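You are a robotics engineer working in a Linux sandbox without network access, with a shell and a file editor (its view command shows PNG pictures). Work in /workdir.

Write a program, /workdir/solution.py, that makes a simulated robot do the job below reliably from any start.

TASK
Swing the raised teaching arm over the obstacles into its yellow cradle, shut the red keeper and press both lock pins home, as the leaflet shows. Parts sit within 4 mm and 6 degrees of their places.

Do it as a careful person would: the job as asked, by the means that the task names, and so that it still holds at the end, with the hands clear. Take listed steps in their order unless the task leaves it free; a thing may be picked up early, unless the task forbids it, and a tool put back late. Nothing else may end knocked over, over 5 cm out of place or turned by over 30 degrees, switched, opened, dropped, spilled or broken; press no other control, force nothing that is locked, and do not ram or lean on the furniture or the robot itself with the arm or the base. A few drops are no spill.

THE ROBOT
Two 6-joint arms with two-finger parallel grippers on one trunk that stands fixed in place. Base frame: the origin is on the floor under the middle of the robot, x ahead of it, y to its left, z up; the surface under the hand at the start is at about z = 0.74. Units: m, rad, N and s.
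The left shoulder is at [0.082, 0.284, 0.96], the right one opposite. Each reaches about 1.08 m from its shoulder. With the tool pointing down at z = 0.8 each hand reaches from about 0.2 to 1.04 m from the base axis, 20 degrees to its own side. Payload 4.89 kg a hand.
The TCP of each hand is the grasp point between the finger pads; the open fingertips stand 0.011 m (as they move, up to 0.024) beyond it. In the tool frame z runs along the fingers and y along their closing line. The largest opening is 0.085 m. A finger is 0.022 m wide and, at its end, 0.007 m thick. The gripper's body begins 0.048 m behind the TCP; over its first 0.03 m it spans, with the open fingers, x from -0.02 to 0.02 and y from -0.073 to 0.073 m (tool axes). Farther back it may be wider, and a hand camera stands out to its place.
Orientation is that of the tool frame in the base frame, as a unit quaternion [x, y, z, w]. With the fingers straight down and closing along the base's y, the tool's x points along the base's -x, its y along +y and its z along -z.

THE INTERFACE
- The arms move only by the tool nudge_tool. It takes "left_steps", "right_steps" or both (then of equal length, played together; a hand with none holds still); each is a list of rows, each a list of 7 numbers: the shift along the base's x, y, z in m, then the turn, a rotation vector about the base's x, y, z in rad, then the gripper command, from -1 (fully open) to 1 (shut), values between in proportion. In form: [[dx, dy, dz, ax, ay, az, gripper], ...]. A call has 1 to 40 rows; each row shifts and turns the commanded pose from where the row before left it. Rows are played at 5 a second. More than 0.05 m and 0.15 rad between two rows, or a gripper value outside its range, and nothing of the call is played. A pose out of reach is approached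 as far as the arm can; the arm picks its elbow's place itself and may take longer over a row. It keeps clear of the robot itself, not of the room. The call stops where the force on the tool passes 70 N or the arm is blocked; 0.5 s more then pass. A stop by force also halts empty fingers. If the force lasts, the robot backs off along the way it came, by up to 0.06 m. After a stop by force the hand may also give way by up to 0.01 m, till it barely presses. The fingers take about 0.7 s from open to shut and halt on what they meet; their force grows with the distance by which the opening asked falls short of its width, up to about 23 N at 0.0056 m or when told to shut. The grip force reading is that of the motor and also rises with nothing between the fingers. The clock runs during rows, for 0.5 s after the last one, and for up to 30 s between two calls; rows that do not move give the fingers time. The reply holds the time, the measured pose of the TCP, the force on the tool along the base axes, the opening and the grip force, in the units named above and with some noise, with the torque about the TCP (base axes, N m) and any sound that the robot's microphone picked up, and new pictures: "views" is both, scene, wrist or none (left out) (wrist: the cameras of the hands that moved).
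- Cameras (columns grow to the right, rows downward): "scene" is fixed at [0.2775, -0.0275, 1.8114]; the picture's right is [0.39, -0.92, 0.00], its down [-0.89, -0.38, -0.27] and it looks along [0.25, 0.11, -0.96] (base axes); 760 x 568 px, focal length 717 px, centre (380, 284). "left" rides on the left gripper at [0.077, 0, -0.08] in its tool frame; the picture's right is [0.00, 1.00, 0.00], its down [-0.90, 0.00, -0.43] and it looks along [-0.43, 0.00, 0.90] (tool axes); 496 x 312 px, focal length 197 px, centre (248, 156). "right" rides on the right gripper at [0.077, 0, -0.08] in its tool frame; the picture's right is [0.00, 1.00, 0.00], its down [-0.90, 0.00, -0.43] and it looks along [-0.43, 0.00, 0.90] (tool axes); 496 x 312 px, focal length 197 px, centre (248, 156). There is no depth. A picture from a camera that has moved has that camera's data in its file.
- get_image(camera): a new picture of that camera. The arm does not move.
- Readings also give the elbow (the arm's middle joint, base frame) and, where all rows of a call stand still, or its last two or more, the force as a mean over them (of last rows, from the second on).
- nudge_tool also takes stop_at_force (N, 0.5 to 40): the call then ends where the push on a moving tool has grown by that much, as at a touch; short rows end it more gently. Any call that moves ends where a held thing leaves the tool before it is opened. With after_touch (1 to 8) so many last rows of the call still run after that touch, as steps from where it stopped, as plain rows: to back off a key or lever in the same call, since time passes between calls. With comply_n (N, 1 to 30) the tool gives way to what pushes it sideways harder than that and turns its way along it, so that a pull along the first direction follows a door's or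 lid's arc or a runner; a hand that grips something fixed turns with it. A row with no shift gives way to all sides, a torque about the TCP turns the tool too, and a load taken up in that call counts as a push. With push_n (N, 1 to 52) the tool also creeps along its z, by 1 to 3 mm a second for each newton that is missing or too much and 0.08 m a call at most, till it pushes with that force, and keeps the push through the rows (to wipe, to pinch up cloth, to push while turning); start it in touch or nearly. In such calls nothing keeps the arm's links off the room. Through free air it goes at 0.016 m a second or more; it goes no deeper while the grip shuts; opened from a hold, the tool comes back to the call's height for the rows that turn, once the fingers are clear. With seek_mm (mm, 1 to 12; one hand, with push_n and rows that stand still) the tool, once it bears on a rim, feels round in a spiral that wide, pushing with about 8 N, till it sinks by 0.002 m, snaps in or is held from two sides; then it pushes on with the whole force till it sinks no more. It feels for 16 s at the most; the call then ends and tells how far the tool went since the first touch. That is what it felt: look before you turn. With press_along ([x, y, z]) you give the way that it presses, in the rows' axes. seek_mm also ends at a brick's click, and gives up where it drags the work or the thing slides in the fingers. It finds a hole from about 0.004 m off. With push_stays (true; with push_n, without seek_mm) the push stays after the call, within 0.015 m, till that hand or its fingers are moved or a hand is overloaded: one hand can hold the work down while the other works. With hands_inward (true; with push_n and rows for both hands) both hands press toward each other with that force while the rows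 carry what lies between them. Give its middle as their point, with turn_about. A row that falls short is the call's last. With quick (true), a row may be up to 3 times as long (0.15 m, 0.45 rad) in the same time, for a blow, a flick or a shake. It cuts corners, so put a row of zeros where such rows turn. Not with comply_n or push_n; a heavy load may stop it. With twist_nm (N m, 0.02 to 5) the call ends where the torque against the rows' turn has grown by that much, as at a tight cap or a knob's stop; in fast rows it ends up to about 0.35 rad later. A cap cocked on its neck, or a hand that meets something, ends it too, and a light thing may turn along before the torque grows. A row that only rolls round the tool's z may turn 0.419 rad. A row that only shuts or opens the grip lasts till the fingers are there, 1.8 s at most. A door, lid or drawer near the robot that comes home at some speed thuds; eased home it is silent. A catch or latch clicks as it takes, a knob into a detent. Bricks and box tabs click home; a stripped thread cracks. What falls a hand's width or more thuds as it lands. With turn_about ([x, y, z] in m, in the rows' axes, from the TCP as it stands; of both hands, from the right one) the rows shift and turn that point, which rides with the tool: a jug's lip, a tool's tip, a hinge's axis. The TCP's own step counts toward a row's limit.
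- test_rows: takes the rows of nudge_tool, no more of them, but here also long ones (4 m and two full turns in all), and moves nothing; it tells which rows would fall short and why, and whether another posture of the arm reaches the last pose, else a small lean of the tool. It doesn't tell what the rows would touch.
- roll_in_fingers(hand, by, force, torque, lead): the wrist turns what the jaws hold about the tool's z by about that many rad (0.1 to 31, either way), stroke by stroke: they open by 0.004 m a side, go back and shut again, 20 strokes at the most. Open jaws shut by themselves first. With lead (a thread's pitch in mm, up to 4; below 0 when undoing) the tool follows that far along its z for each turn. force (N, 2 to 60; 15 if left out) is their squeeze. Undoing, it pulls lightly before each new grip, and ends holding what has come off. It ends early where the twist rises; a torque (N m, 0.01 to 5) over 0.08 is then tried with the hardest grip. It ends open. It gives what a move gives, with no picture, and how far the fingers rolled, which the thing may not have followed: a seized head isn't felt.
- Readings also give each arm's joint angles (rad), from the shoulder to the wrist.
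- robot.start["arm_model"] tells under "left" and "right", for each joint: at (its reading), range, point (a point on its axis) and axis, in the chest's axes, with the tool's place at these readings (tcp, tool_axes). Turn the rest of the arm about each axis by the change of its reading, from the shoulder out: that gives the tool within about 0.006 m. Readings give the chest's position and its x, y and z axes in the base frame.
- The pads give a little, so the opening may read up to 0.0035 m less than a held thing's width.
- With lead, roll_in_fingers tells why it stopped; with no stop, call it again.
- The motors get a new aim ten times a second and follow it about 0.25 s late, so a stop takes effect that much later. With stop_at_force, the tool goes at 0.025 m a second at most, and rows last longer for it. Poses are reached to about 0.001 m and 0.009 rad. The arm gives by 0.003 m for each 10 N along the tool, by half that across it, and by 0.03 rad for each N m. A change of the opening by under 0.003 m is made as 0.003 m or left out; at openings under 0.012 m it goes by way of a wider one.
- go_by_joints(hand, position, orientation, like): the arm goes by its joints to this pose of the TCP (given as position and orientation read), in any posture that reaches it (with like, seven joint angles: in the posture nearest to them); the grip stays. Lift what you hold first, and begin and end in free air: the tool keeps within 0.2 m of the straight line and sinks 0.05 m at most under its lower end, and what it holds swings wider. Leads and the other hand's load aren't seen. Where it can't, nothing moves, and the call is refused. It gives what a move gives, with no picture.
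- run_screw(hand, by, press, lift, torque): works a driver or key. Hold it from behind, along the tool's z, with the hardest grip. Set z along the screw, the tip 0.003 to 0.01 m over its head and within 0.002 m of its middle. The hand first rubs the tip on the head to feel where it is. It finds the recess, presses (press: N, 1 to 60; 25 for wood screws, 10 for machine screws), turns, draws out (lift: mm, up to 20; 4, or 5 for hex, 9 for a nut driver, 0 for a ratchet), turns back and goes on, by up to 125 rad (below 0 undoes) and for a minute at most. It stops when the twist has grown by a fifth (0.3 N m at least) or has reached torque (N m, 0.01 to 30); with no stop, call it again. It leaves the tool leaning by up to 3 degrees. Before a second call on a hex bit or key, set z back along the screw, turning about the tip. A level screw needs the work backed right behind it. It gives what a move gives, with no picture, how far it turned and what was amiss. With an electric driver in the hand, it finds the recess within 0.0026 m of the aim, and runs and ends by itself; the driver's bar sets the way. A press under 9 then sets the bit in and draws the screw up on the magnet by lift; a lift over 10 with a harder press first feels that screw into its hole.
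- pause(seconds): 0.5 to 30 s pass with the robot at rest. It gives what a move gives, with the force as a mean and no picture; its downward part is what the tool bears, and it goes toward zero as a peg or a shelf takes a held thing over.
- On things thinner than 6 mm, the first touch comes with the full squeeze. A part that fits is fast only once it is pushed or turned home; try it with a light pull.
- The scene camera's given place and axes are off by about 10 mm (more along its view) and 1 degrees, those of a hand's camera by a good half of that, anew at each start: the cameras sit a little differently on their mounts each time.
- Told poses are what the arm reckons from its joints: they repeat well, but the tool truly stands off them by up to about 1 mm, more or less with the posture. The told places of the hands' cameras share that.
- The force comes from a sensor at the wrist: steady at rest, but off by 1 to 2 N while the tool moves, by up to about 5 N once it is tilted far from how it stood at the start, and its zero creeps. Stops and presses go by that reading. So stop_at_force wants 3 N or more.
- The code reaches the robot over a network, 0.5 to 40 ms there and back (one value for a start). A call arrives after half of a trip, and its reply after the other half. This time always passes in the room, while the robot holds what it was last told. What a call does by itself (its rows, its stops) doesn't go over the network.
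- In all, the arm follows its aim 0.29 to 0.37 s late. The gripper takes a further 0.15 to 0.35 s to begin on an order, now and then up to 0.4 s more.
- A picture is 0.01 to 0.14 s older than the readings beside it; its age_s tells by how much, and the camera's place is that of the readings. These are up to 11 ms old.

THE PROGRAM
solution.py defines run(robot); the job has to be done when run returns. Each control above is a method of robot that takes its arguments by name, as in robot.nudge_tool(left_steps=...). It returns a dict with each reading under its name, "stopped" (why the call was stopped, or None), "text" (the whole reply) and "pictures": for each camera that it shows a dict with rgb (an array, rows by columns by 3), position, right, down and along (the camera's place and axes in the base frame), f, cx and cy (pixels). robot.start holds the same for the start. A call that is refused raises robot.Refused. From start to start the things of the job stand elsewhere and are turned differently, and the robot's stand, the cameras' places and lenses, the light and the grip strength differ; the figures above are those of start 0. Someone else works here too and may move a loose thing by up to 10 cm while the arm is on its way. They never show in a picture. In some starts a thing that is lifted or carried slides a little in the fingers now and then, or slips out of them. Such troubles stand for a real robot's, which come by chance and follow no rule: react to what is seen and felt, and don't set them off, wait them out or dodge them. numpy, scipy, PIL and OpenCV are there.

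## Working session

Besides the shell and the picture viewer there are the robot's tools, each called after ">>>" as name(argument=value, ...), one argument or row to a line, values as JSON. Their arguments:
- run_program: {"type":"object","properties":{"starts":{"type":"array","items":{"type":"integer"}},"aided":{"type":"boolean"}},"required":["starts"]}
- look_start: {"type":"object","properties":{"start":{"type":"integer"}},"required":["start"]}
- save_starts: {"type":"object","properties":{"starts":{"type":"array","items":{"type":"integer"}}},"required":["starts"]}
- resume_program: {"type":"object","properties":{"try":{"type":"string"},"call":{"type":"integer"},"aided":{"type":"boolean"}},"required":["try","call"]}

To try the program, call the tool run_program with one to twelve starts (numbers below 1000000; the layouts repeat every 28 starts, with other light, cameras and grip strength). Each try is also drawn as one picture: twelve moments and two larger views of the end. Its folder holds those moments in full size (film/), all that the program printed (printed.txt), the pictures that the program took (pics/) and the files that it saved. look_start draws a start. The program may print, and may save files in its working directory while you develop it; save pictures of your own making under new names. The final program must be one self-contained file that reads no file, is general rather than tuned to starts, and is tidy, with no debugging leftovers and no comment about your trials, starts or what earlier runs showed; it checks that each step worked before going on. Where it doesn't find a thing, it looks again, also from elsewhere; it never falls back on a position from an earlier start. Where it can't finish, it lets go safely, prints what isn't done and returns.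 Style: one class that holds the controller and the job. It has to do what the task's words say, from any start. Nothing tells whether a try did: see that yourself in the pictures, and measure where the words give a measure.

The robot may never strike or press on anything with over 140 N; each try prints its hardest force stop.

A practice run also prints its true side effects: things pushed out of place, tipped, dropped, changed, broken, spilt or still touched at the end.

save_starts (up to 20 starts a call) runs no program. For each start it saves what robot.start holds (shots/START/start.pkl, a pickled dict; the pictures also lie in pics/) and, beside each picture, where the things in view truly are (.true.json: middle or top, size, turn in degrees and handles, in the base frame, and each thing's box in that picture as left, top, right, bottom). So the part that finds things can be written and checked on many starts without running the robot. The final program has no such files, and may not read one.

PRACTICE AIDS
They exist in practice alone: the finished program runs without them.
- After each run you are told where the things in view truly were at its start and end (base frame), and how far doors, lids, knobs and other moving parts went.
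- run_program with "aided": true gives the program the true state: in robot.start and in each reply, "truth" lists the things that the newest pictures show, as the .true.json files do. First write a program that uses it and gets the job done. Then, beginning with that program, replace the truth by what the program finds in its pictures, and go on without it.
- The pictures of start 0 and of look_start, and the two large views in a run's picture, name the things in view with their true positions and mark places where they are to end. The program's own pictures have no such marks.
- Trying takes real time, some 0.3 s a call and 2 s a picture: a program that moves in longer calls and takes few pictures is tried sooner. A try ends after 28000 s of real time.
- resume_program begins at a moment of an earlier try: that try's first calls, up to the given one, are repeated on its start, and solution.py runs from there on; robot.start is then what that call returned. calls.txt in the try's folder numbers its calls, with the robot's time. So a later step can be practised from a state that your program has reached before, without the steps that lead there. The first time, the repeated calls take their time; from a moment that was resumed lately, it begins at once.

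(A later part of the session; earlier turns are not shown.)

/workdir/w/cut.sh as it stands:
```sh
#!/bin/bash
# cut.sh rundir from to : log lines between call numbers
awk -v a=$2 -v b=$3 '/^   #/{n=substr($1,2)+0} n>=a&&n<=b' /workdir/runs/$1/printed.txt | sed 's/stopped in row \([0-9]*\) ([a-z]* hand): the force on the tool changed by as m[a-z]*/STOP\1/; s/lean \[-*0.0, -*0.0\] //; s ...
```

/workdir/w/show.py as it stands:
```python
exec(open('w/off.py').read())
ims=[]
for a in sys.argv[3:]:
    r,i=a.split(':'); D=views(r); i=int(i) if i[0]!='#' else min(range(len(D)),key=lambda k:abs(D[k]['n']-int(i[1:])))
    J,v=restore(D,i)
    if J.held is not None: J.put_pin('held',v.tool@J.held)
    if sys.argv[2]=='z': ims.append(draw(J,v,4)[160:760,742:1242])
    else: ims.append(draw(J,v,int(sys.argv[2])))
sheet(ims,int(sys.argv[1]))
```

>>> run_program(
  starts=[12,16,18,19,25,11,9,7],
  aided=true,
)

```text
start 12: the program ran to its end; ended at 520 s after 293 calls; force stops 0; side effects: none; picture: runs/011_start12/film.png
truly, at the start (base frame, m): lock pin middle [0.685, 0.176, 0.763], turned -162.0 degrees; lock pin middle [0.608, -0.288, 0.763], turned -170.0 degrees; teaching arm forearm middle [0.626, 0.23, 0.906], turned to 28.0 degrees (shut 0.0, open 28.0); teaching arm hand middle [0.589, 0.332, 0.909], turned to -42.0 degrees (shut 0.0, open -42.0); pin holder middle [0.69, -0.31, 0.753], turned -90.0 degrees; teaching arm upper link middle [0.657, 0.145, 0.869], turned to 16.0 degrees (shut 0.0, open 16.0); keeper bar middle [0.706, -0.12, 0.832], turned to 90.0 degrees (shut 0.0, open 90.0); wooden pillar middle [0.5, 0.24, 0.782], turned -110.0 degrees; marker cone middle [0.49, 0.12, 0.792], turned -78.0 degrees; teaching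 arm turntable middle [0.674, 0.111, 0.786], turned to -160.0 degrees (shut 0.0, open -160.0); green cylinder middle [0.5, 0.0, 0.775], turned -90.0 degrees; masking tape middle [0.95, -0.39, 0.752], turned -83.0 degrees
truly, at the end (base frame, m): lock pin middle [0.648, -0.118, 0.833], turned 114.0 degrees; lock pin middle [0.614, 0.11, 0.777], turned -170.0 degrees; wooden pillar middle [0.5, 0.24, 0.782], turned -110.0 degrees
truly, parts that move: teaching arm forearm turns from 0 (shut) to 28 (open) degrees: 28 at the start, -0.6 to 29.6 on the way, -0 at the end; teaching arm hand turns from 0 (shut) to -42 (open) degrees: -42 at the start, -42.9 to 1.2 on the way, 0.7 at the end; teaching arm upper link turns from 0 (shut) to 16 (open) degrees: 16 at the start, -0.3 to 16 on the way, -0.3 at the end; keeper bar turns from 0 (shut) to 90 (open) degrees: 90 at the start, -0 to 91.5 on the way, 0.1 at the end; teaching arm turntable turns from 0 (shut) to -160 (open) degrees: -160 at the start, -160.1 to 0.4 on the way, 0.2 at the end
                                                                                                                                                                                                                                                                                                                                                                                                                                                                                                                                                                                                                                                                                                                                                                                                                                                                                                                                                                                                                                                                                                                                                                                                                                                                                                                                                                                       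                                                                                                                                                                                                                                                                                                                                                                                                                                                                                                                                                                                                                                                                                                                                                                                                                                                                                                                                                                                                                                                                                                                                                                                    calls 293 pics 46 cpu 24

start 16: the program ran to its end; ended at 499 s after 292 calls; force stops 0; side effects: none; picture: runs/011_start16/film.png
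truly, at the start (base frame, m): lock pin middle [0.801, 0.232, 0.763], turned 68.0 degrees; lock pin middle [0.791, -0.185, 0.763], turned 78.0 degrees; teaching arm forearm middle [0.726, 0.28, 0.906], turned to 28.0 degrees (shut 0.0, open 28.0); teaching arm hand middle [0.689, 0.382, 0.909], turned to -42.0 degrees (shut 0.0, open -42.0); keeper bar middle [0.806, -0.07, 0.832], turned to 90.0 degrees (shut 0.0, open 90.0); teaching arm upper link middle [0.757, 0.195, 0.869], turned to 16.0 degrees (shut 0.0, open 16.0); wooden pillar middle [0.6, 0.29, 0.782], turned -110.0 degrees; pin holder middle [0.79, -0.26, 0.753], turned -90.0 degrees; marker cone middle [0.59, 0.17, 0.792], turned -78.0 degrees; green cylinder middle [0.6, 0.05, 0.775], turned -90.0 degrees; teaching arm turntable middle [0.774, 0.161, 0.786], turned to -160.0 degrees (shut 0.0, open -160.0); pin holder middle [0.79, 0.46, 0.753], turned -90.0 degrees
truly, at the end (base frame, m): lock pin middle [0.714, 0.16, 0.777], turned 158.0 degrees; lock pin middle [0.748, -0.069, 0.833], turned 138.0 degrees
truly, parts that move: teaching arm forearm turns from 0 (shut) to 28 (open) degrees: 28 at the start, -0.1 to 29.6 on the way, 0.3 at the end; teaching arm hand turns from 0 (shut) to -42 (open) degrees: -42 at the start, -42.5 to 2.2 on the way, -0.4 at the end; keeper bar turns from 0 (shut) to 90 (open) degrees: 90 at the start, -0 to 90.5 on the way, -0 at the end; teaching arm upper link turns from 0 (shut) to 16 (open) degrees: 16 at the start, -0.2 to 16.3 on the way, -0.2 at the end; teaching arm turntable turns from 0 (shut) to -160 (open) degrees: -160 at the start, -160 to 0.2 on the way, 0.1 at the end
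                                                                                                                                                                                                                                                                                                                                                                                                                                                                                                                                                                                                                                                                                                                                                                                                                                                                                                                                                                                                                                                                                                                                                                                                                                                                                                                                                                                                                                                                                                                                                                                                                                                                                                                                                                                                                                                                                                                                                                                                                                                                                                                                                                                                                                                                                                                                                                                                                                                                                                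                                                                           calls 292 pics 43 cpu 15

start 18: the program ran to its end; ended at 396 s after 225 calls; force stops 0; side effects: none; picture: runs/011_start18/film.png
truly, at the start (base frame, m): lock pin middle [0.563, 0.275, 0.763], turned 133.0 degrees; lock pin middle [0.612, -0.316, 0.763], turned -60.0 degrees; keeper bar middle [0.556, -0.32, 0.832], turned to 90.0 degrees (shut 0.0, open 90.0); teaching arm hand middle [0.439, 0.132, 0.909], turned to -42.0 degrees (shut 0.0, open -42.0); teaching arm forearm middle [0.476, 0.03, 0.906], turned to 28.0 degrees (shut 0.0, open 28.0); teaching arm upper link middle [0.507, -0.055, 0.869], turned to 16.0 degrees (shut 0.0, open 16.0); teaching arm turntable middle [0.524, -0.089, 0.786], turned to -160.0 degrees (shut 0.0, open -160.0); green cylinder middle [0.35, -0.2, 0.775], turned -90.0 degrees; marker cone middle [0.34, -0.08, 0.792], turned -78.0 degrees; leaflet middle [0.805, -0.156, 0.873], turned -95.0 degrees; pin holder middle [0.54, -0.51, 0.753], turned -90.0 degrees; pin holder middle [0.54, 0.21, 0.753], turned -90.0 degrees; wooden pillar middle [0.35, 0.04, 0.782], turned -110.0 degrees
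truly, at the end (base frame, m): lock pin middle [0.464, -0.09, 0.777], turned 103.0 degrees; lock pin middle [0.498, -0.318, 0.833], turned -75.0 degrees; pin holder middle [0.54, -0.51, 0.753], turned -90.0 degrees
truly, parts that move: keeper bar turns from 0 (shut) to 90 (open) degrees: 90 at the start, -0 to 90.3 on the way, 0.5 at the end; teaching arm hand turns from 0 (shut) to -42 (open) degrees: -42 at the start, -42.5 to 1 on the way, 1 at the end; teaching arm forearm turns from 0 (shut) to 28 (open) degrees: 28 at the start, -0.5 to 28 on the way, -0.1 at the end; teaching arm upper link turns from 0 (shut) to 16 (open) degrees: 16 at the start, -0.3 to 16.3 on the way, -0.3 at the end; teaching arm turntable turns from 0 (shut) to -160 (open) degrees: -160 at the start, -160 to 0.3 on the way, 0.1 at the end
                                                                                                                                                                                                                                                                                                                                                                                                                                                                                                                                                                                                                                                                                                                                                                                                                                                                                                                                                                                                                                                                                                                                                                                                                                                                                                                                                                                                                                                                                                                                                                                                                          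                                                                                                                                                                                                                                                                                                                                                                                                                                                                                                                                                                                                                                                                                                                                                                                                                                                                                                                                                 calls 225 pics 34 cpu 12

start 19: the program ran to its end; ended at 393 s after 228 calls; force stops 0; side effects: none; picture: runs/011_start19/film.png
truly, at the start (base frame, m): lock pin middle [0.569, 0.14, 0.763], turned -69.0 degrees; lock pin middle [0.743, -0.103, 0.763], turned -44.0 degrees; teaching arm hand middle [0.589, 0.232, 0.909], turned to -42.0 degrees (shut 0.0, open -42.0); keeper bar middle [0.706, -0.22, 0.832], turned to 90.0 degrees (shut 0.0, open 90.0); teaching arm forearm middle [0.626, 0.13, 0.906], turned to 28.0 degrees (shut 0.0, open 28.0); teaching arm upper link middle [0.657, 0.045, 0.869], turned to 16.0 degrees (shut 0.0, open 16.0); pin holder middle [0.69, -0.41, 0.753], turned -90.0 degrees; green cylinder middle [0.5, -0.1, 0.775], turned -90.0 degrees; wooden pillar middle [0.5, 0.14, 0.782], turned -110.0 degrees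; leaflet middle [0.893, -0.162, 0.873], turned -93.0 degrees; teaching arm turntable middle [0.674, 0.011, 0.786], turned to -160.0 degrees (shut 0.0, open -160.0); pin holder middle [0.69, 0.31, 0.753], turned -90.0 degrees; marker cone middle [0.49, 0.02, 0.792], turned -78.0 degrees
truly, at the end (base frame, m): lock pin middle [0.614, 0.01, 0.777], turned -69.0 degrees; lock pin middle [0.648, -0.218, 0.833], turned -89.0 degrees; wooden pillar middle [0.5, 0.14, 0.782], turned -110.0 degrees
truly, parts that move: teaching arm hand turns from 0 (shut) to -42 (open) degrees: -42 at the start, -42.5 to 0.9 on the way, 0.5 at the end; keeper bar turns from 0 (shut) to 90 (open) degrees: 90 at the start, -0 to 90.3 on the way, 0.1 at the end; teaching arm forearm turns from 0 (shut) to 28 (open) degrees: 28 at the start, -0.7 to 28.1 on the way, -0.6 at the end; teaching arm upper link turns from 0 (shut) to 16 (open) degrees: 16 at the start, 0.1 to 16.2 on the way, 0.1 at the end; teaching arm turntable turns from 0 (shut) to -160 (open) degrees: -160 at the start, -160 to 0.2 on the way, 0.1 at the end
                                                                                                                                                                                                                                                                                                                                                                                                                                                                                                                                                                                                                                                                                                                                                                                                                                                                                                                                                                                                                                                                                                                                                                                                                                                                                                                     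                                                                                                                                                                                                                                                                                                                                                                                                                                                                                                                                                                                                                                                                                                                                                                                                                                                                                                                                                                                                                                                                                                                                                                                                                                                      calls 228 pics 36 cpu 12

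start 25: the program ran to its end; ended at 429 s after 248 calls; force stops 0; side effects: none; picture: runs/011_start25/film.png
truly, at the start (base frame, m): lock pin middle [0.547, 0.383, 0.763], turned 54.0 degrees; lock pin middle [0.651, -0.179, 0.763], turned -18.0 degrees; teaching arm hand middle [0.489, 0.182, 0.909], turned to -42.0 degrees (shut 0.0, open -42.0); keeper bar middle [0.606, -0.27, 0.832], turned to 90.0 degrees (shut 0.0, open 90.0); teaching arm forearm middle [0.526, 0.08, 0.906], turned to 28.0 degrees (shut 0.0, open 28.0); pin holder middle [0.59, 0.26, 0.753], turned -90.0 degrees; teaching arm upper link middle [0.557, -0.005, 0.869], turned to 16.0 degrees (shut 0.0, open 16.0); green cylinder middle [0.4, -0.15, 0.775], turned -90.0 degrees; teaching arm turntable middle [0.574, -0.039, 0.786], turned to -160.0 degrees (shut 0.0, open -160.0); wooden pillar middle [0.4, 0.09, 0.782], turned -110.0 degrees; pin holder middle [0.59, -0.46, 0.753], turned -90.0 degrees; marker cone middle [0.39, -0.03, 0.792], turned -78.0 degrees; notebook middle [0.85, 0.34, 0.746], turned -97.0 degrees
truly, at the end (base frame, m): lock pin middle [0.548, -0.268, 0.833], turned -78.0 degrees; lock pin middle [0.514, -0.04, 0.777], turned -76.0 degrees; pin holder middle [0.59, 0.26, 0.753], turned -90.0 degrees; pin holder middle [0.59, -0.46, 0.753], turned -90.0 degrees; wooden pillar middle [0.4, 0.09, 0.782], turned -110.0 degrees
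truly, parts that move: teaching arm hand turns from 0 (shut) to -42 (open) degrees: -42 at the start, -42.5 to 0.2 on the way, 0.2 at the end; keeper bar turns from 0 (shut) to 90 (open) degrees: 90 at the start, -0 to 90 on the way, -0 at the end; teaching arm forearm turns from 0 (shut) to 28 (open) degrees: 28 at the start, -0.2 to 28.2 on the way, 0.2 at the end; teaching arm upper link turns from 0 (shut) to 16 (open) degrees: 16 at the start, -0.3 to 16.3 on the way, -0.3 at the end; teaching arm turntable turns from 0 (shut) to -160 (open) degrees: -160 at the start, -160 to 0.2 on the way, 0.2 at the end
                                                                                                                                                                                                                                                                                                                                                                                                                                                                                                                                                                                                                                                                                                                                                                                                                                                                                                                                                                                                                                                                                                                                                                                                                                                                                                                                                                                                                                                                                                                                                                                                                                                                                                                                                                                                                                                   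                                                                                                                                                                                                                                                                                                                                                                                                                                                                                                                                                                                                                                                                                                                        calls 248 pics 39 cpu 12

start 11: the program ran to its end; ended at 363 s after 222 calls; force stops 0; side effects: none; picture: runs/011_start11/film.png
truly, at the start (base frame, m): lock pin middle [0.619, 0.165, 0.763], turned 22.0 degrees; lock pin middle [0.818, 0.02, 0.763], turned 139.0 degrees; teaching arm hand middle [0.639, 0.282, 0.909], turned to -42.0 degrees (shut 0.0, open -42.0); teaching arm forearm middle [0.676, 0.18, 0.906], turned to 28.0 degrees (shut 0.0, open 28.0); teaching arm upper link middle [0.707, 0.095, 0.869], turned to 16.0 degrees (shut 0.0, open 16.0); wooden pillar middle [0.55, 0.19, 0.782], turned -110.0 degrees; pin holder middle [0.74, 0.36, 0.753], turned -90.0 degrees; teaching arm turntable middle [0.724, 0.061, 0.786], turned to -160.0 degrees (shut 0.0, open -160.0); green cylinder middle [0.55, -0.05, 0.775], turned -90.0 degrees; keeper bar middle [0.756, -0.17, 0.832], turned to 90.0 degrees (shut 0.0, open 90.0); marker cone middle [0.54, 0.07, 0.792], turned -78.0 degrees
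truly, at the end (base frame, m): lock pin middle [0.664, 0.06, 0.777], turned 22.0 degrees; lock pin middle [0.698, -0.168, 0.833], turned 79.0 degrees
truly, parts that move: teaching arm hand turns from 0 (shut) to -42 (open) degrees: -42 at the start, -42.5 to 0.8 on the way, 0.3 at the end; teaching arm forearm turns from 0 (shut) to 28 (open) degrees: 28 at the start, -1.1 to 28 on the way, -1 at the end; teaching arm upper link turns from 0 (shut) to 16 (open) degrees: 16 at the start, 0.5 to 16.3 on the way, 0.5 at the end; teaching arm turntable turns from 0 (shut) to -160 (open) degrees: -160 at the start, -160.1 to 0.2 on the way, 0.1 at the end; keeper bar turns from 0 (shut) to 90 (open) degrees: 90 at the start, -0 to 90 on the way, 0.1 at the end
                                                                                                                                                                                                                                                                                                                                                                                                                                                                                                                                                                                                                                                                                                                                                                                                                                                                                                                                                                                                                                                                                                                                                                                                                                                                                                                                                                                                                                                                                                                                                                                                                                                                                           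                                                                                                                                                                                                                                                                                                                                                                                                                                                                                                                                                                                                                                                                                                                                                                                                                                                                                calls 222 pics 34 cpu 11

start 9: the program ran to its end; ended at 376 s after 223 calls; force stops 0; side effects: none; picture: runs/011_start9/film.png
truly, at the start (base frame, m): lock pin middle [0.494, 0.305, 0.763], turned 122.0 degrees; lock pin middle [0.715, -0.234, 0.763], turned -150.0 degrees; teaching arm hand middle [0.539, 0.282, 0.909], turned to -42.0 degrees (shut 0.0, open -42.0); teaching arm forearm middle [0.576, 0.18, 0.906], turned to 28.0 degrees (shut 0.0, open 28.0); keeper bar middle [0.656, -0.17, 0.832], turned to 90.0 degrees (shut 0.0, open 90.0); teaching arm upper link middle [0.607, 0.095, 0.869], turned to 16.0 degrees (shut 0.0, open 16.0); pin holder middle [0.64, -0.36, 0.753], turned -90.0 degrees; pin holder middle [0.64, 0.36, 0.753], turned -90.0 degrees; green cylinder middle [0.45, -0.05, 0.775], turned -90.0 degrees; wooden pillar middle [0.45, 0.19, 0.782], turned -110.0 degrees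; teaching arm turntable middle [0.624, 0.061, 0.786], turned to -160.0 degrees (shut 0.0, open -160.0); leaflet middle [0.881, -0.024, 0.873], turned -82.0 degrees; marker cone middle [0.44, 0.07, 0.792], turned -78.0 degrees; notebook middle [0.9, 0.44, 0.746], turned -97.0 degrees
truly, at the end (base frame, m): lock pin middle [0.564, 0.06, 0.777], turned 92.0 degrees; lock pin middle [0.598, -0.168, 0.833], turned -120.0 degrees; wooden pillar middle [0.45, 0.19, 0.782], turned -110.0 degrees; pin holder middle [0.64, 0.36, 0.753], turned -90.0 degrees
truly, parts that move: teaching arm hand turns from 0 (shut) to -42 (open) degrees: -42 at the start, -42.5 to 0.5 on the way, 0.1 at the end; teaching arm forearm turns from 0 (shut) to 28 (open) degrees: 28 at the start, -0.4 to 28 on the way, -0.2 at the end; keeper bar turns from 0 (shut) to 90 (open) degrees: 90 at the start, -0 to 90 on the way, 0.1 at the end; teaching arm upper link turns from 0 (shut) to 16 (open) degrees: 16 at the start, 0 to 16.5 on the way, 0 at the end; teaching arm turntable turns from 0 (shut) to -160 (open) degrees: -160 at the start, -160 to 0.2 on the way, 0 at the end
                                                                                                                                                                                                                                                                                                                                                                                                                                                                                                                                                                                                                                                                                                                                                                                                                                                                                                                                                                                                                                                                                                                                                                                                                                                                    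                                                                                                                                                                                                                                                                                                                                                                                                                                                                                                                                                                                                                                                                                                                                                                                                                                                                                                                                                                                                                                                                                                                                                                                                                                                                                                       calls 223 pics 34 cpu 10

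start 7: the program ran to its end; ended at 380 s after 223 calls; force stops 0; side effects: none; picture: runs/011_start7/film.png
truly, at the start (base frame, m): lock pin middle [0.639, 0.154, 0.763], turned -104.0 degrees; lock pin middle [0.709, -0.212, 0.763], turned -20.0 degrees; teaching arm forearm middle [0.526, 0.18, 0.906], turned to 28.0 degrees (shut 0.0, open 28.0); teaching arm hand middle [0.489, 0.282, 0.909], turned to -42.0 degrees (shut 0.0, open -42.0); teaching arm upper link middle [0.557, 0.095, 0.869], turned to 16.0 degrees (shut 0.0, open 16.0); pin holder middle [0.59, -0.36, 0.753], turned -90.0 degrees; keeper bar middle [0.606, -0.17, 0.832], turned to 90.0 degrees (shut 0.0, open 90.0); wooden pillar middle [0.4, 0.19, 0.782], turned -110.0 degrees; masking tape middle [0.85, -0.44, 0.752], turned -83.0 degrees; teaching arm turntable middle [0.574, 0.061, 0.786], turned to -160.0 degrees (shut 0.0, open -160.0); pin holder middle [0.59, 0.36, 0.753], turned -90.0 degrees; marker cone middle [0.39, 0.07, 0.792], turned -78.0 degrees; leaflet middle [0.783, 0.074, 0.873], turned -88.0 degrees; green cylinder middle [0.4, -0.05, 0.775], turned -90.0 degrees
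truly, at the end (base frame, m): lock pin middle [0.514, 0.06, 0.777], turned -118.0 degrees; lock pin middle [0.548, -0.168, 0.833], turned -5.0 degrees; pin holder middle [0.59, 0.36, 0.753], turned -90.0 degrees; pin holder middle [0.59, -0.36, 0.753], turned -90.0 degrees; wooden pillar middle [0.4, 0.19, 0.782], turned -110.0 degrees
truly, parts that move: teaching arm forearm turns from 0 (shut) to 28 (open) degrees: 28 at the start, -0.7 to 28 on the way, -0.3 at the end; teaching arm hand turns from 0 (shut) to -42 (open) degrees: -42 at the start, -42.5 to 1.9 on the way, 1.5 at the end; teaching arm upper link turns from 0 (shut) to 16 (open) degrees: 16 at the start, -0.3 to 16.2 on the way, -0.3 at the end; keeper bar turns from 0 (shut) to 90 (open) degrees: 90 at the start, -0 to 90.8 on the way, 0.5 at the end; teaching arm turntable turns from 0 (shut) to -160 (open) degrees: -160 at the start, -160 to 0.3 on the way, -0.1 at the end
                                                                                                                                                                                                                                                                                                                                                                                                                                                                                                                                                                                                                                                                                                                                                                                                                                                                                                                                                                                                                                                                                                                                                                                                                                                                                                                                                                                                                                                                                         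                                                                                                                                                                                                                                                                                                                                                                                                                                                                                                                                                                                                                                                                                                                                                                                                                                                                                                                                                                                                                                                                                  calls 223 pics 34 cpu 10
```

```bash
cd /workdir && python w/log.py 011 | cut -c1-900; grep -h spot_bystanders runs/011*/printed.txt | sed "s/\.0//g; s/[(')]//g" | cut -c1-260
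```

```text
011_start11 survey D0 D3 D2 D1 D4 pick insert <held 0.2,17.6,0> d8.5 d14.9 press !snap#177 pick insert d8.0 d14.9 press !snap#213 |The teaching arm is parked and locked. |calls 222 pics 34 cpu 11
011_start12 survey D0 pick put_aside !thud#76 STOP#76: the held thing left the tool; the comm |Trying again, as the pin has slipped out of its grip. recover D0 D3 D2 D1 D4 pick insert d6.2 d14.8 press !snap#217 search_pins pick pick insert put_aside pick insert <held -6.1,19.7,-60> d6.3 d14.5 press !snap#284 |The teaching arm is parked and locked. |calls 293 pics 46 cpu 24
011_start16 survey pick put_aside D0 D3 D3 D2 D3 D1 D4 pick insert d7.2 d14.5 press !snap#247 pick insert d7.1 d14.8 press !snap#283 |The teaching arm is parked and locked. |calls 292 pics 43 cpu 15
011_start18 survey D0 D3 D2 D1 D4 pick insert d5.8 d14.5 press !snap#178 pick insert <held 0.4,16.0,15> d5.0 d15.2 press !snap#216 |The teaching arm is parked and locked. |calls 225 pics 34 cpu 12
011_start19 survey D0 D3 D2 D1 D4 pick insert d6.9 d15.0 press !snap#183 pick insert <held -0.5,15.9,15> d7.2 d15.0 press !snap#219 |The teaching arm is parked and locked. |calls 228 pics 36 cpu 12
011_start25 survey D0 D3 D2 D1 D4 pick insert STOP#165: the held thing left the tool; the comm |Trying again, as the pin has slipped out of its grip. recover pick insert <held -0.3,19.4,0> d7.8 d15.1 press !snap#195 search_pins pick insert <held -4.7,20.5,-60> d6.6 d14.9 press !snap#239 |The teaching arm is parked and locked. |calls 248 pics 39 cpu 12
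011_start7 survey D0 D3 D2 D1 D4 pick insert d7.1 d15.0 press !snap#176 <turntable pin 0.84 [0.2, 0.1, -0.1]> pick insert d5.4 d14.0 press !snap#214 |The teaching arm is parked and locked. |calls 223 pics 34 cpu 10
011_start9 survey D0 D3 D2 D1 D4 pick insert d7.5 d14.9 press !snap#176 pick insert d6.5 d14.2 press !snap#214 |The teaching arm is parked and locked. |calls 223 pics 34 cpu 10
 * spot_bystanders [leaflet, [147, -136], cylinder, [-168, -110], cone, [-180, 9], pillar, [-171, 125], tape, [247, -484], holder, [18, -416], other holder, [12, 102]] 0.8s
 * spot_bystanders [leaflet, [110, -23], cylinder, [-168, -110], cone, [-180, 9], pillar, [-169, 123], tape, [248, -481], holder, [18, -416], other holder, [-7, 223]] 0.8s
 * spot_bystanders [leaflet, [184, 40], cylinder, [-168, -110], cone, [-180, 10], pillar, [-170, 125], tape, [249, -485], holder, [18, -417], other holder, [-18, 258]] 1s
 * spot_bystanders [leaflet, [190, -56], cylinder, [-167, -110], cone, [-180, 10], pillar, [-167, 112], tape, [249, -480], holder, [19, -416], other holder, [19, 304]] 0.8s
 * spot_bystanders [leaflet, [127, -168], cylinder, [-168, -110], cone, [-180, 8], pillar, [-170, 127], holder, [18, -415], other holder, [23, 298]] 0.9s
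 * spot_bystanders [leaflet, [171, 49], cylinder, [-168, -109], cone, [-179, 10], pillar, [-168, 122], tape, [248, -482], holder, [18, -416], other holder, [15, 299]] 0.8s
 * spot_bystanders [leaflet, [119, 9], cylinder, [-167, -110], cone, [-179, 9], pillar, [-169, 127], tape, [244, -484], holder, [18, -416], other holder, [16, 299]] 0.8s
 * spot_bystanders [leaflet, [167, -96], cylinder, [-168, -110], cone, [-180, 8], pillar, [-168, 122], tape, [248, -477], holder, [18, -417], other holder, [18, 300]] 0.8s
```

```bash
cd /workdir && w/cut.sh 011_start12 60 80 170 | grep -v "^view\|fit_fixture"; echo; w/cut.sh 011_start25 160 212 170 | grep -v "^view\|fit_fixture" | sed 's/\[0[^]]*,[^]]*,[^]]*,[^]]*,[^]]*\]//'
```

```text
#61 114s l [68.3,110.2,123.6] yaw -30.0 F [-0.6,-0.1,-0.3] gap 55.4  [-143.6,16,28.8,-42.4,90]
#64 119s l [67.7,23,124.9] yaw 30.0 F [-0.5,0,0.3] gap 55.4  [-143.6,16,28.8,-42.4,90]
* spot_pin_heads [[15.1,66.6,36.7]] true [([15.4,66.1,22.7],0),([-61.6,-397.9,22.7],0)]
* fit_pin loose pin 1 q1.00 [15.1,66.1,33.3] axis[0,0,1] moved[-0,-0.4,-3.4]
* plan_pick ('left',[-0.79,0,0,90]) (0.6s)
#67 123s l [67.9,23.1,125] yaw 30.0 F [-0.5,-0.1,0.2] gap 30.4  [-143.6,16,28.8,-42.4,90]
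#68 128s l [15.4,103.1,69.7] lean [-45,0] yaw 90.0 F [0.7,-2,1.7] gap 30.4  [-143.6,16,28.8,-42.4,90] ([-7,-0,59],0)
* fit_pin loose pin 1 q1.00 [15.7,65.7,33.3] axis[0,0,1] moved[0.6,-0.4,0]
#71 130s l [15.3,88.3,54.8] lean [-45,0] yaw 90.0 F [0.4,-1.6,1.5] gap 30.4  [-143.6,16,28.8,-42.4,90] ([-7,-0,38],0)
#72 132s l [15.7,80.7,48] lean [-45,-0] yaw 90.0 F [0.2,-1.5,1.7] gap 30.4  [-143.6,16,28.8,-42.4,90] ([-8,0,28],0)
#73 134s l [16,77.7,45.1] lean [-45,-0] yaw 90.0 F [0.8,-1.4,1.8] gap 30.4  [-143.6,16,28.8,-42.4,90] ([-8,1,24],0)
#74 135s l [16,77.7,45.1] lean [-45,-0] yaw 90.0 F [0.7,-1.7,1.8] gap 17.9  [-143.6,16,28.8,-42.4,90] ([-8,1,24],1)
#75 137s l [16,98.7,78.7] lean [-45,-0] yaw 90.0 F [0.3,-2.3,0.9] gap 17.9  [-143.6,16,28.8,-42.4,90] ([-7,-0,24],1)
>> put_aside
#76 146s l [-96.9,-220.8,244.7] lean [16,-25] yaw -86.0 F [0,3,-0.2] gap 0.0 stopped in row 38 (left hand): the held thing left the tool; the comma [-143.6,16,28.8,-42.4,
Trying again,as the pin has slipped out of its grip.
>> recover
#77 148s l [-97.1,-220.6,284.6] lean [16,-25] yaw -86.0 F [0.3,2.3,-1.4] gap 0.0  [-143.6,16,28.8,-42.4,90]
#78 149s l [-97.1,-220.6,284.6] lean [16,-25] yaw -86.0 F [0.3,2.2,-1.5] gap 30.0  [-143.6,16,28.8,-42.4,90]
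>> swing
* plan_pick ('right',[0,0,0,-0]) (0.1s)
>> drive 0 0.0
#79 151s l [-97.1,-220.6,284.6] lean [16,-25] yaw -86.0 F [0.1,2.4,-1.5] gap 55.0  [-143.6,16,28.8,-42.4,90]
#80 155s l [-75.4,102.6,213.8] lean [3,2] yaw -54.0 F [-0.5,0.1,0.2] gap 55.0  [-143.6,16,28.8,-42.4,90]

#160 257s l [-23.2,423.2,64.1] yaw 15.0 F [0.3,-0.3,0] gap 30.2   ([-0,-0,41],0)
#161 259s l [-23.3,423.1,54.9] yaw 15.0 F [0.3,-0.8,-0.1] gap 30.2   ([-1,-0,32],0)
#162 260s l [-23.5,422.9,50] yaw 15.0 F [0.4,-0.3,0.1] gap 30.2   ([-1,-0,27],0)
#163 262s l [-23.5,422.9,50] yaw 15.0 F [0.4,0,0.3] gap 18.0   ([-1,-0,27],1)
#164 264s l [-23.4,423,91.8] yaw 15.0 F [-0.1,-0.3,-0.7] gap 18.0   ([-0,-0,27],0)
>> insert turntable
#165 267s l [-49.9,90.8,141.9] yaw -20.0 F [0.5,-0.2,-0.2] gap 0.0 stopped in row 13 (left hand): the held thing left the tool; the comma 
Trying again,as the pin has slipped out of its grip.
>> recover
#166 268s l [-50.4,90.4,182.2] yaw -20.0 F [0.4,-0.1,-0.6] gap 0.0  
#167 270s l [-50.4,90.4,182.2] yaw -20.0 F [0.6,-0.2,-0.7] gap 29.9  
>> lock turntable
>> pick loose pin 0 turntable
* plan_pick ('left',[-0,0,0,30]) (0.2s)
>> inspect loose pin 0
#168 273s l [105,-73.6,123.9] yaw -0.0 F [0.2,-0.6,-0.1] gap 29.9  
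#171 279s l [146.3,-124.1,126.9] lean [-25,-0] yaw -90.0 F [-0.2,0.3,0.8] gap 29.9  
* spot_pin_heads [[79.8,-138.7,35]] true [([-52.8,91,8.6],90),([81.2,-139,22.6],0)]
* fit_pin loose pin 0 q0.94 [80.3,-139.2,33] axis[0,0,1] moved[0.5,-0.5,-2]
* plan_pick ('left',[-0,0,0,30]) (0.2s)
#174 286s l [79.3,-138.7,84.9] lean [-0,-1] yaw 30.0 F [0.3,-0.5,-0.4] gap 29.9   ([-1,-1,62],0)
* fit_pin loose pin 0 q0.97 [80.6,-139.2,33] axis[0,0,1] moved[0.3,0,0]
#177 288s l [80.4,-138.9,63.4] yaw 30.0 F [0.2,-0.3,0] gap 29.9   ([-1,-0,41],0)
#178 290s l [80.5,-139,54.2] yaw 30.0 F [0.4,-0.3,-0.1] gap 29.9   ([-1,-0,32],0)
#179 291s l [80.6,-139.7,48.9] yaw 30.0 F [0.4,-0.4,0.3] gap 29.9   ([-1,0,26],0)
#180 293s l [80.6,-139.7,48.9] yaw 30.0 F [0.4,-0.5,0.4] gap 17.6   ([-1,0,26],1)
#181 295s l [80.7,-139.7,90.6] yaw 30.0 F [0.4,-0.4,-1.1] gap 17.6   ([-1,0,26],1)
>> insert turntable
#182 300s l [-55.7,0.8,107.6] yaw -30.0 F [-0.3,-0.4,-0.4] gap 17.6   ([0,0,29],0)
* check_held [-0.3,-0,19.4] askew 0 (0.1s)
#185 303s l [-56.8,0.4,100.2] yaw -30.0 F [0.3,0,0.4] gap 17.6   ([-0,-0,29],0)
#186 304s l [-55.9,0.6,96.9] yaw -30.0 F [0.8,0.3,-0.4] gap 17.6   ([0,0,29],0)
#187 305s l [-56.2,-0.7,95] yaw -30.0 F [0.9,0.2,-0.2] gap 17.6   ([-1,0,30],0)
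#188 309s l [-55.9,0.4,80.6] yaw -30.0 F [-0.2,0.6,0.4] gap 17.6 STOP18  ([-0,-0,29],0)
* depth_in 7.8
* depth_in 7.8
* depth_in 7.8
#189 314s l [-55.9,-0.4,73.3] yaw -30.0 F [2.2,2.1,3.3] gap 17.6   ([0,0,29],1)
* depth_in 15.1
* depth_in 15.1
* depth_in 15.1
#190 316s l [-55.9,-0.4,73.3] yaw -30.0 F [0.1,0,-0.3] gap 29.5   ([0,0,29],1)
#191 318s l [-56.8,-0.8,107.3] yaw -30.0 F [0.1,0.2,-0.3] gap 29.5   ([-0,1,63],1)
>> press turntable
#192 320s l [-56.4,0.2,120.4] yaw -30.0 F [0.3,-0.1,-0.1] gap 29.5  
#193 321s l [-56.4,0.2,120.4] yaw -30.0 F [0.3,-0.2,0] gap 0.0  
#194 323s l [-55.9,-0.8,102.1] yaw -30.0 F [0,0.4,-0.1] gap 0.0   ([0,1,58],1)
#195 329s l [-55.6,-0.5,83.4] yaw -30.0 F [-4.8,4.3,25.1] gap 0.0   ([0,0,47],1) heard: snap
#196 331s l [-55.7,-0.6,103.9] yaw -30.0 F [0,-0.1,-0.8] gap 0.0   ([0,1,67],0)
#197 332s l [-55.7,-0.6,104] yaw -30.0 F [-0.1,-0.3,-0.7] gap 29.9   ([0,1,68],0)
#198 335s l [-2.9,44.3,133] yaw -30.0 F [0.2,-0.1,0] gap 29.9  
#201 338s l [-66.4,-69.4,173.4] yaw -30.0 F [-0.3,0.1,-0.2] gap 29.9  
* fit_pin turntable pin q0.86 [-56.1,0,47.2] axis[0,0,1] moved[-0.1,0,-0.8]
>> lock keeper
>> search_pins
#204 344s l [-170.2,420.9,359.5] yaw 0.0 F [0.1,-0.4,0.1] gap 29.9 
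#205 348s r [60.1,-149.4,251.5] yaw 0.0 F [-0.4,-0.5,-0.3] gap 36.4  
* spot_pin_heads [[-48.7,84.1,33.5]] true [([-52.2,90.8,8.9],90),([-55.2,-0.2,36.9],0)]
#208 352s r [-99,-150.9,249.9] yaw -0.0 F [-0.1,-0.4,-0.7] gap 36.4  
* spot_pin_heads [[-51.3,103.9,8.1]] true [([-52.2,90.8,8.9],90),([-55.2,-0.2,36.9],0)]
>> pick loose pin 0 keeper
* plan_pick ('right',[-0,0,0,30]) (0.2s)
>> inspect loose pin 0
#211 356s r [-26.4,104,97.7] yaw -0.0 F [0,-0.8,-0.7] gap 36.4  
```

```bash
cd /workdir && python w/show.py 3 1 011_start11:0 011_start11:7 011_start11:11 011_start16:0 011_start16:7 011_start16:11 011_start12:0 011_start12:7 011_start12:11
```

```text
Traceback (most recent call last):
  File "/workdir/w/show.py", line 8, in <module>
    else: ims.append(draw(J,v,int(sys.argv[2])))
                     ~~~~^^^^^^^^^^^^^^^^^^^^^^
  File "<string>", line 20, in draw
  File "<string>", line 286, in scene
  File "<string>", line 275, in frames
KeyError: 'left'
```

View /workdir/w/a.png

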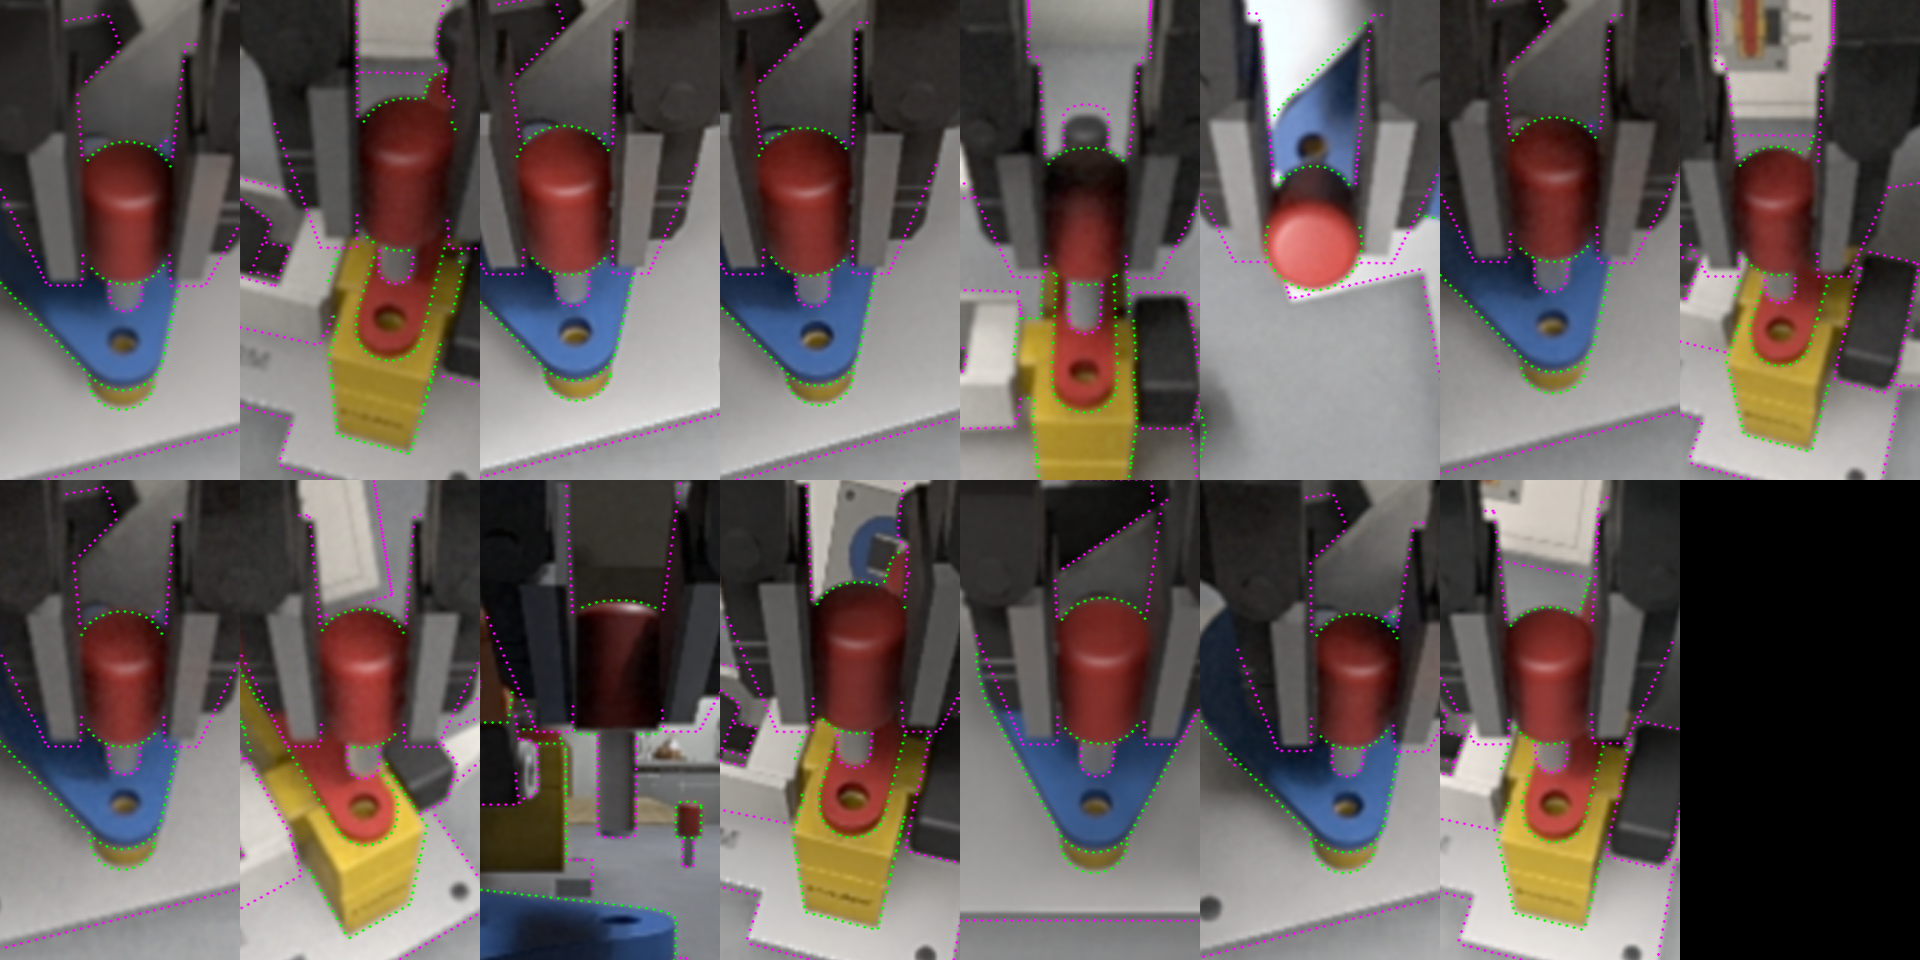

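```bash
cd /workdir && sed -i 's/J,v=restore(D,i)$/J,v=restore(D,i,max(i,11))/' w/show.py && python w/show.py 3 1 011_start11:0 011_start11:7 011_start11:11 011_start16:0 011_start16:7 011_start16:11 && echo ok
```

```text
ok
```

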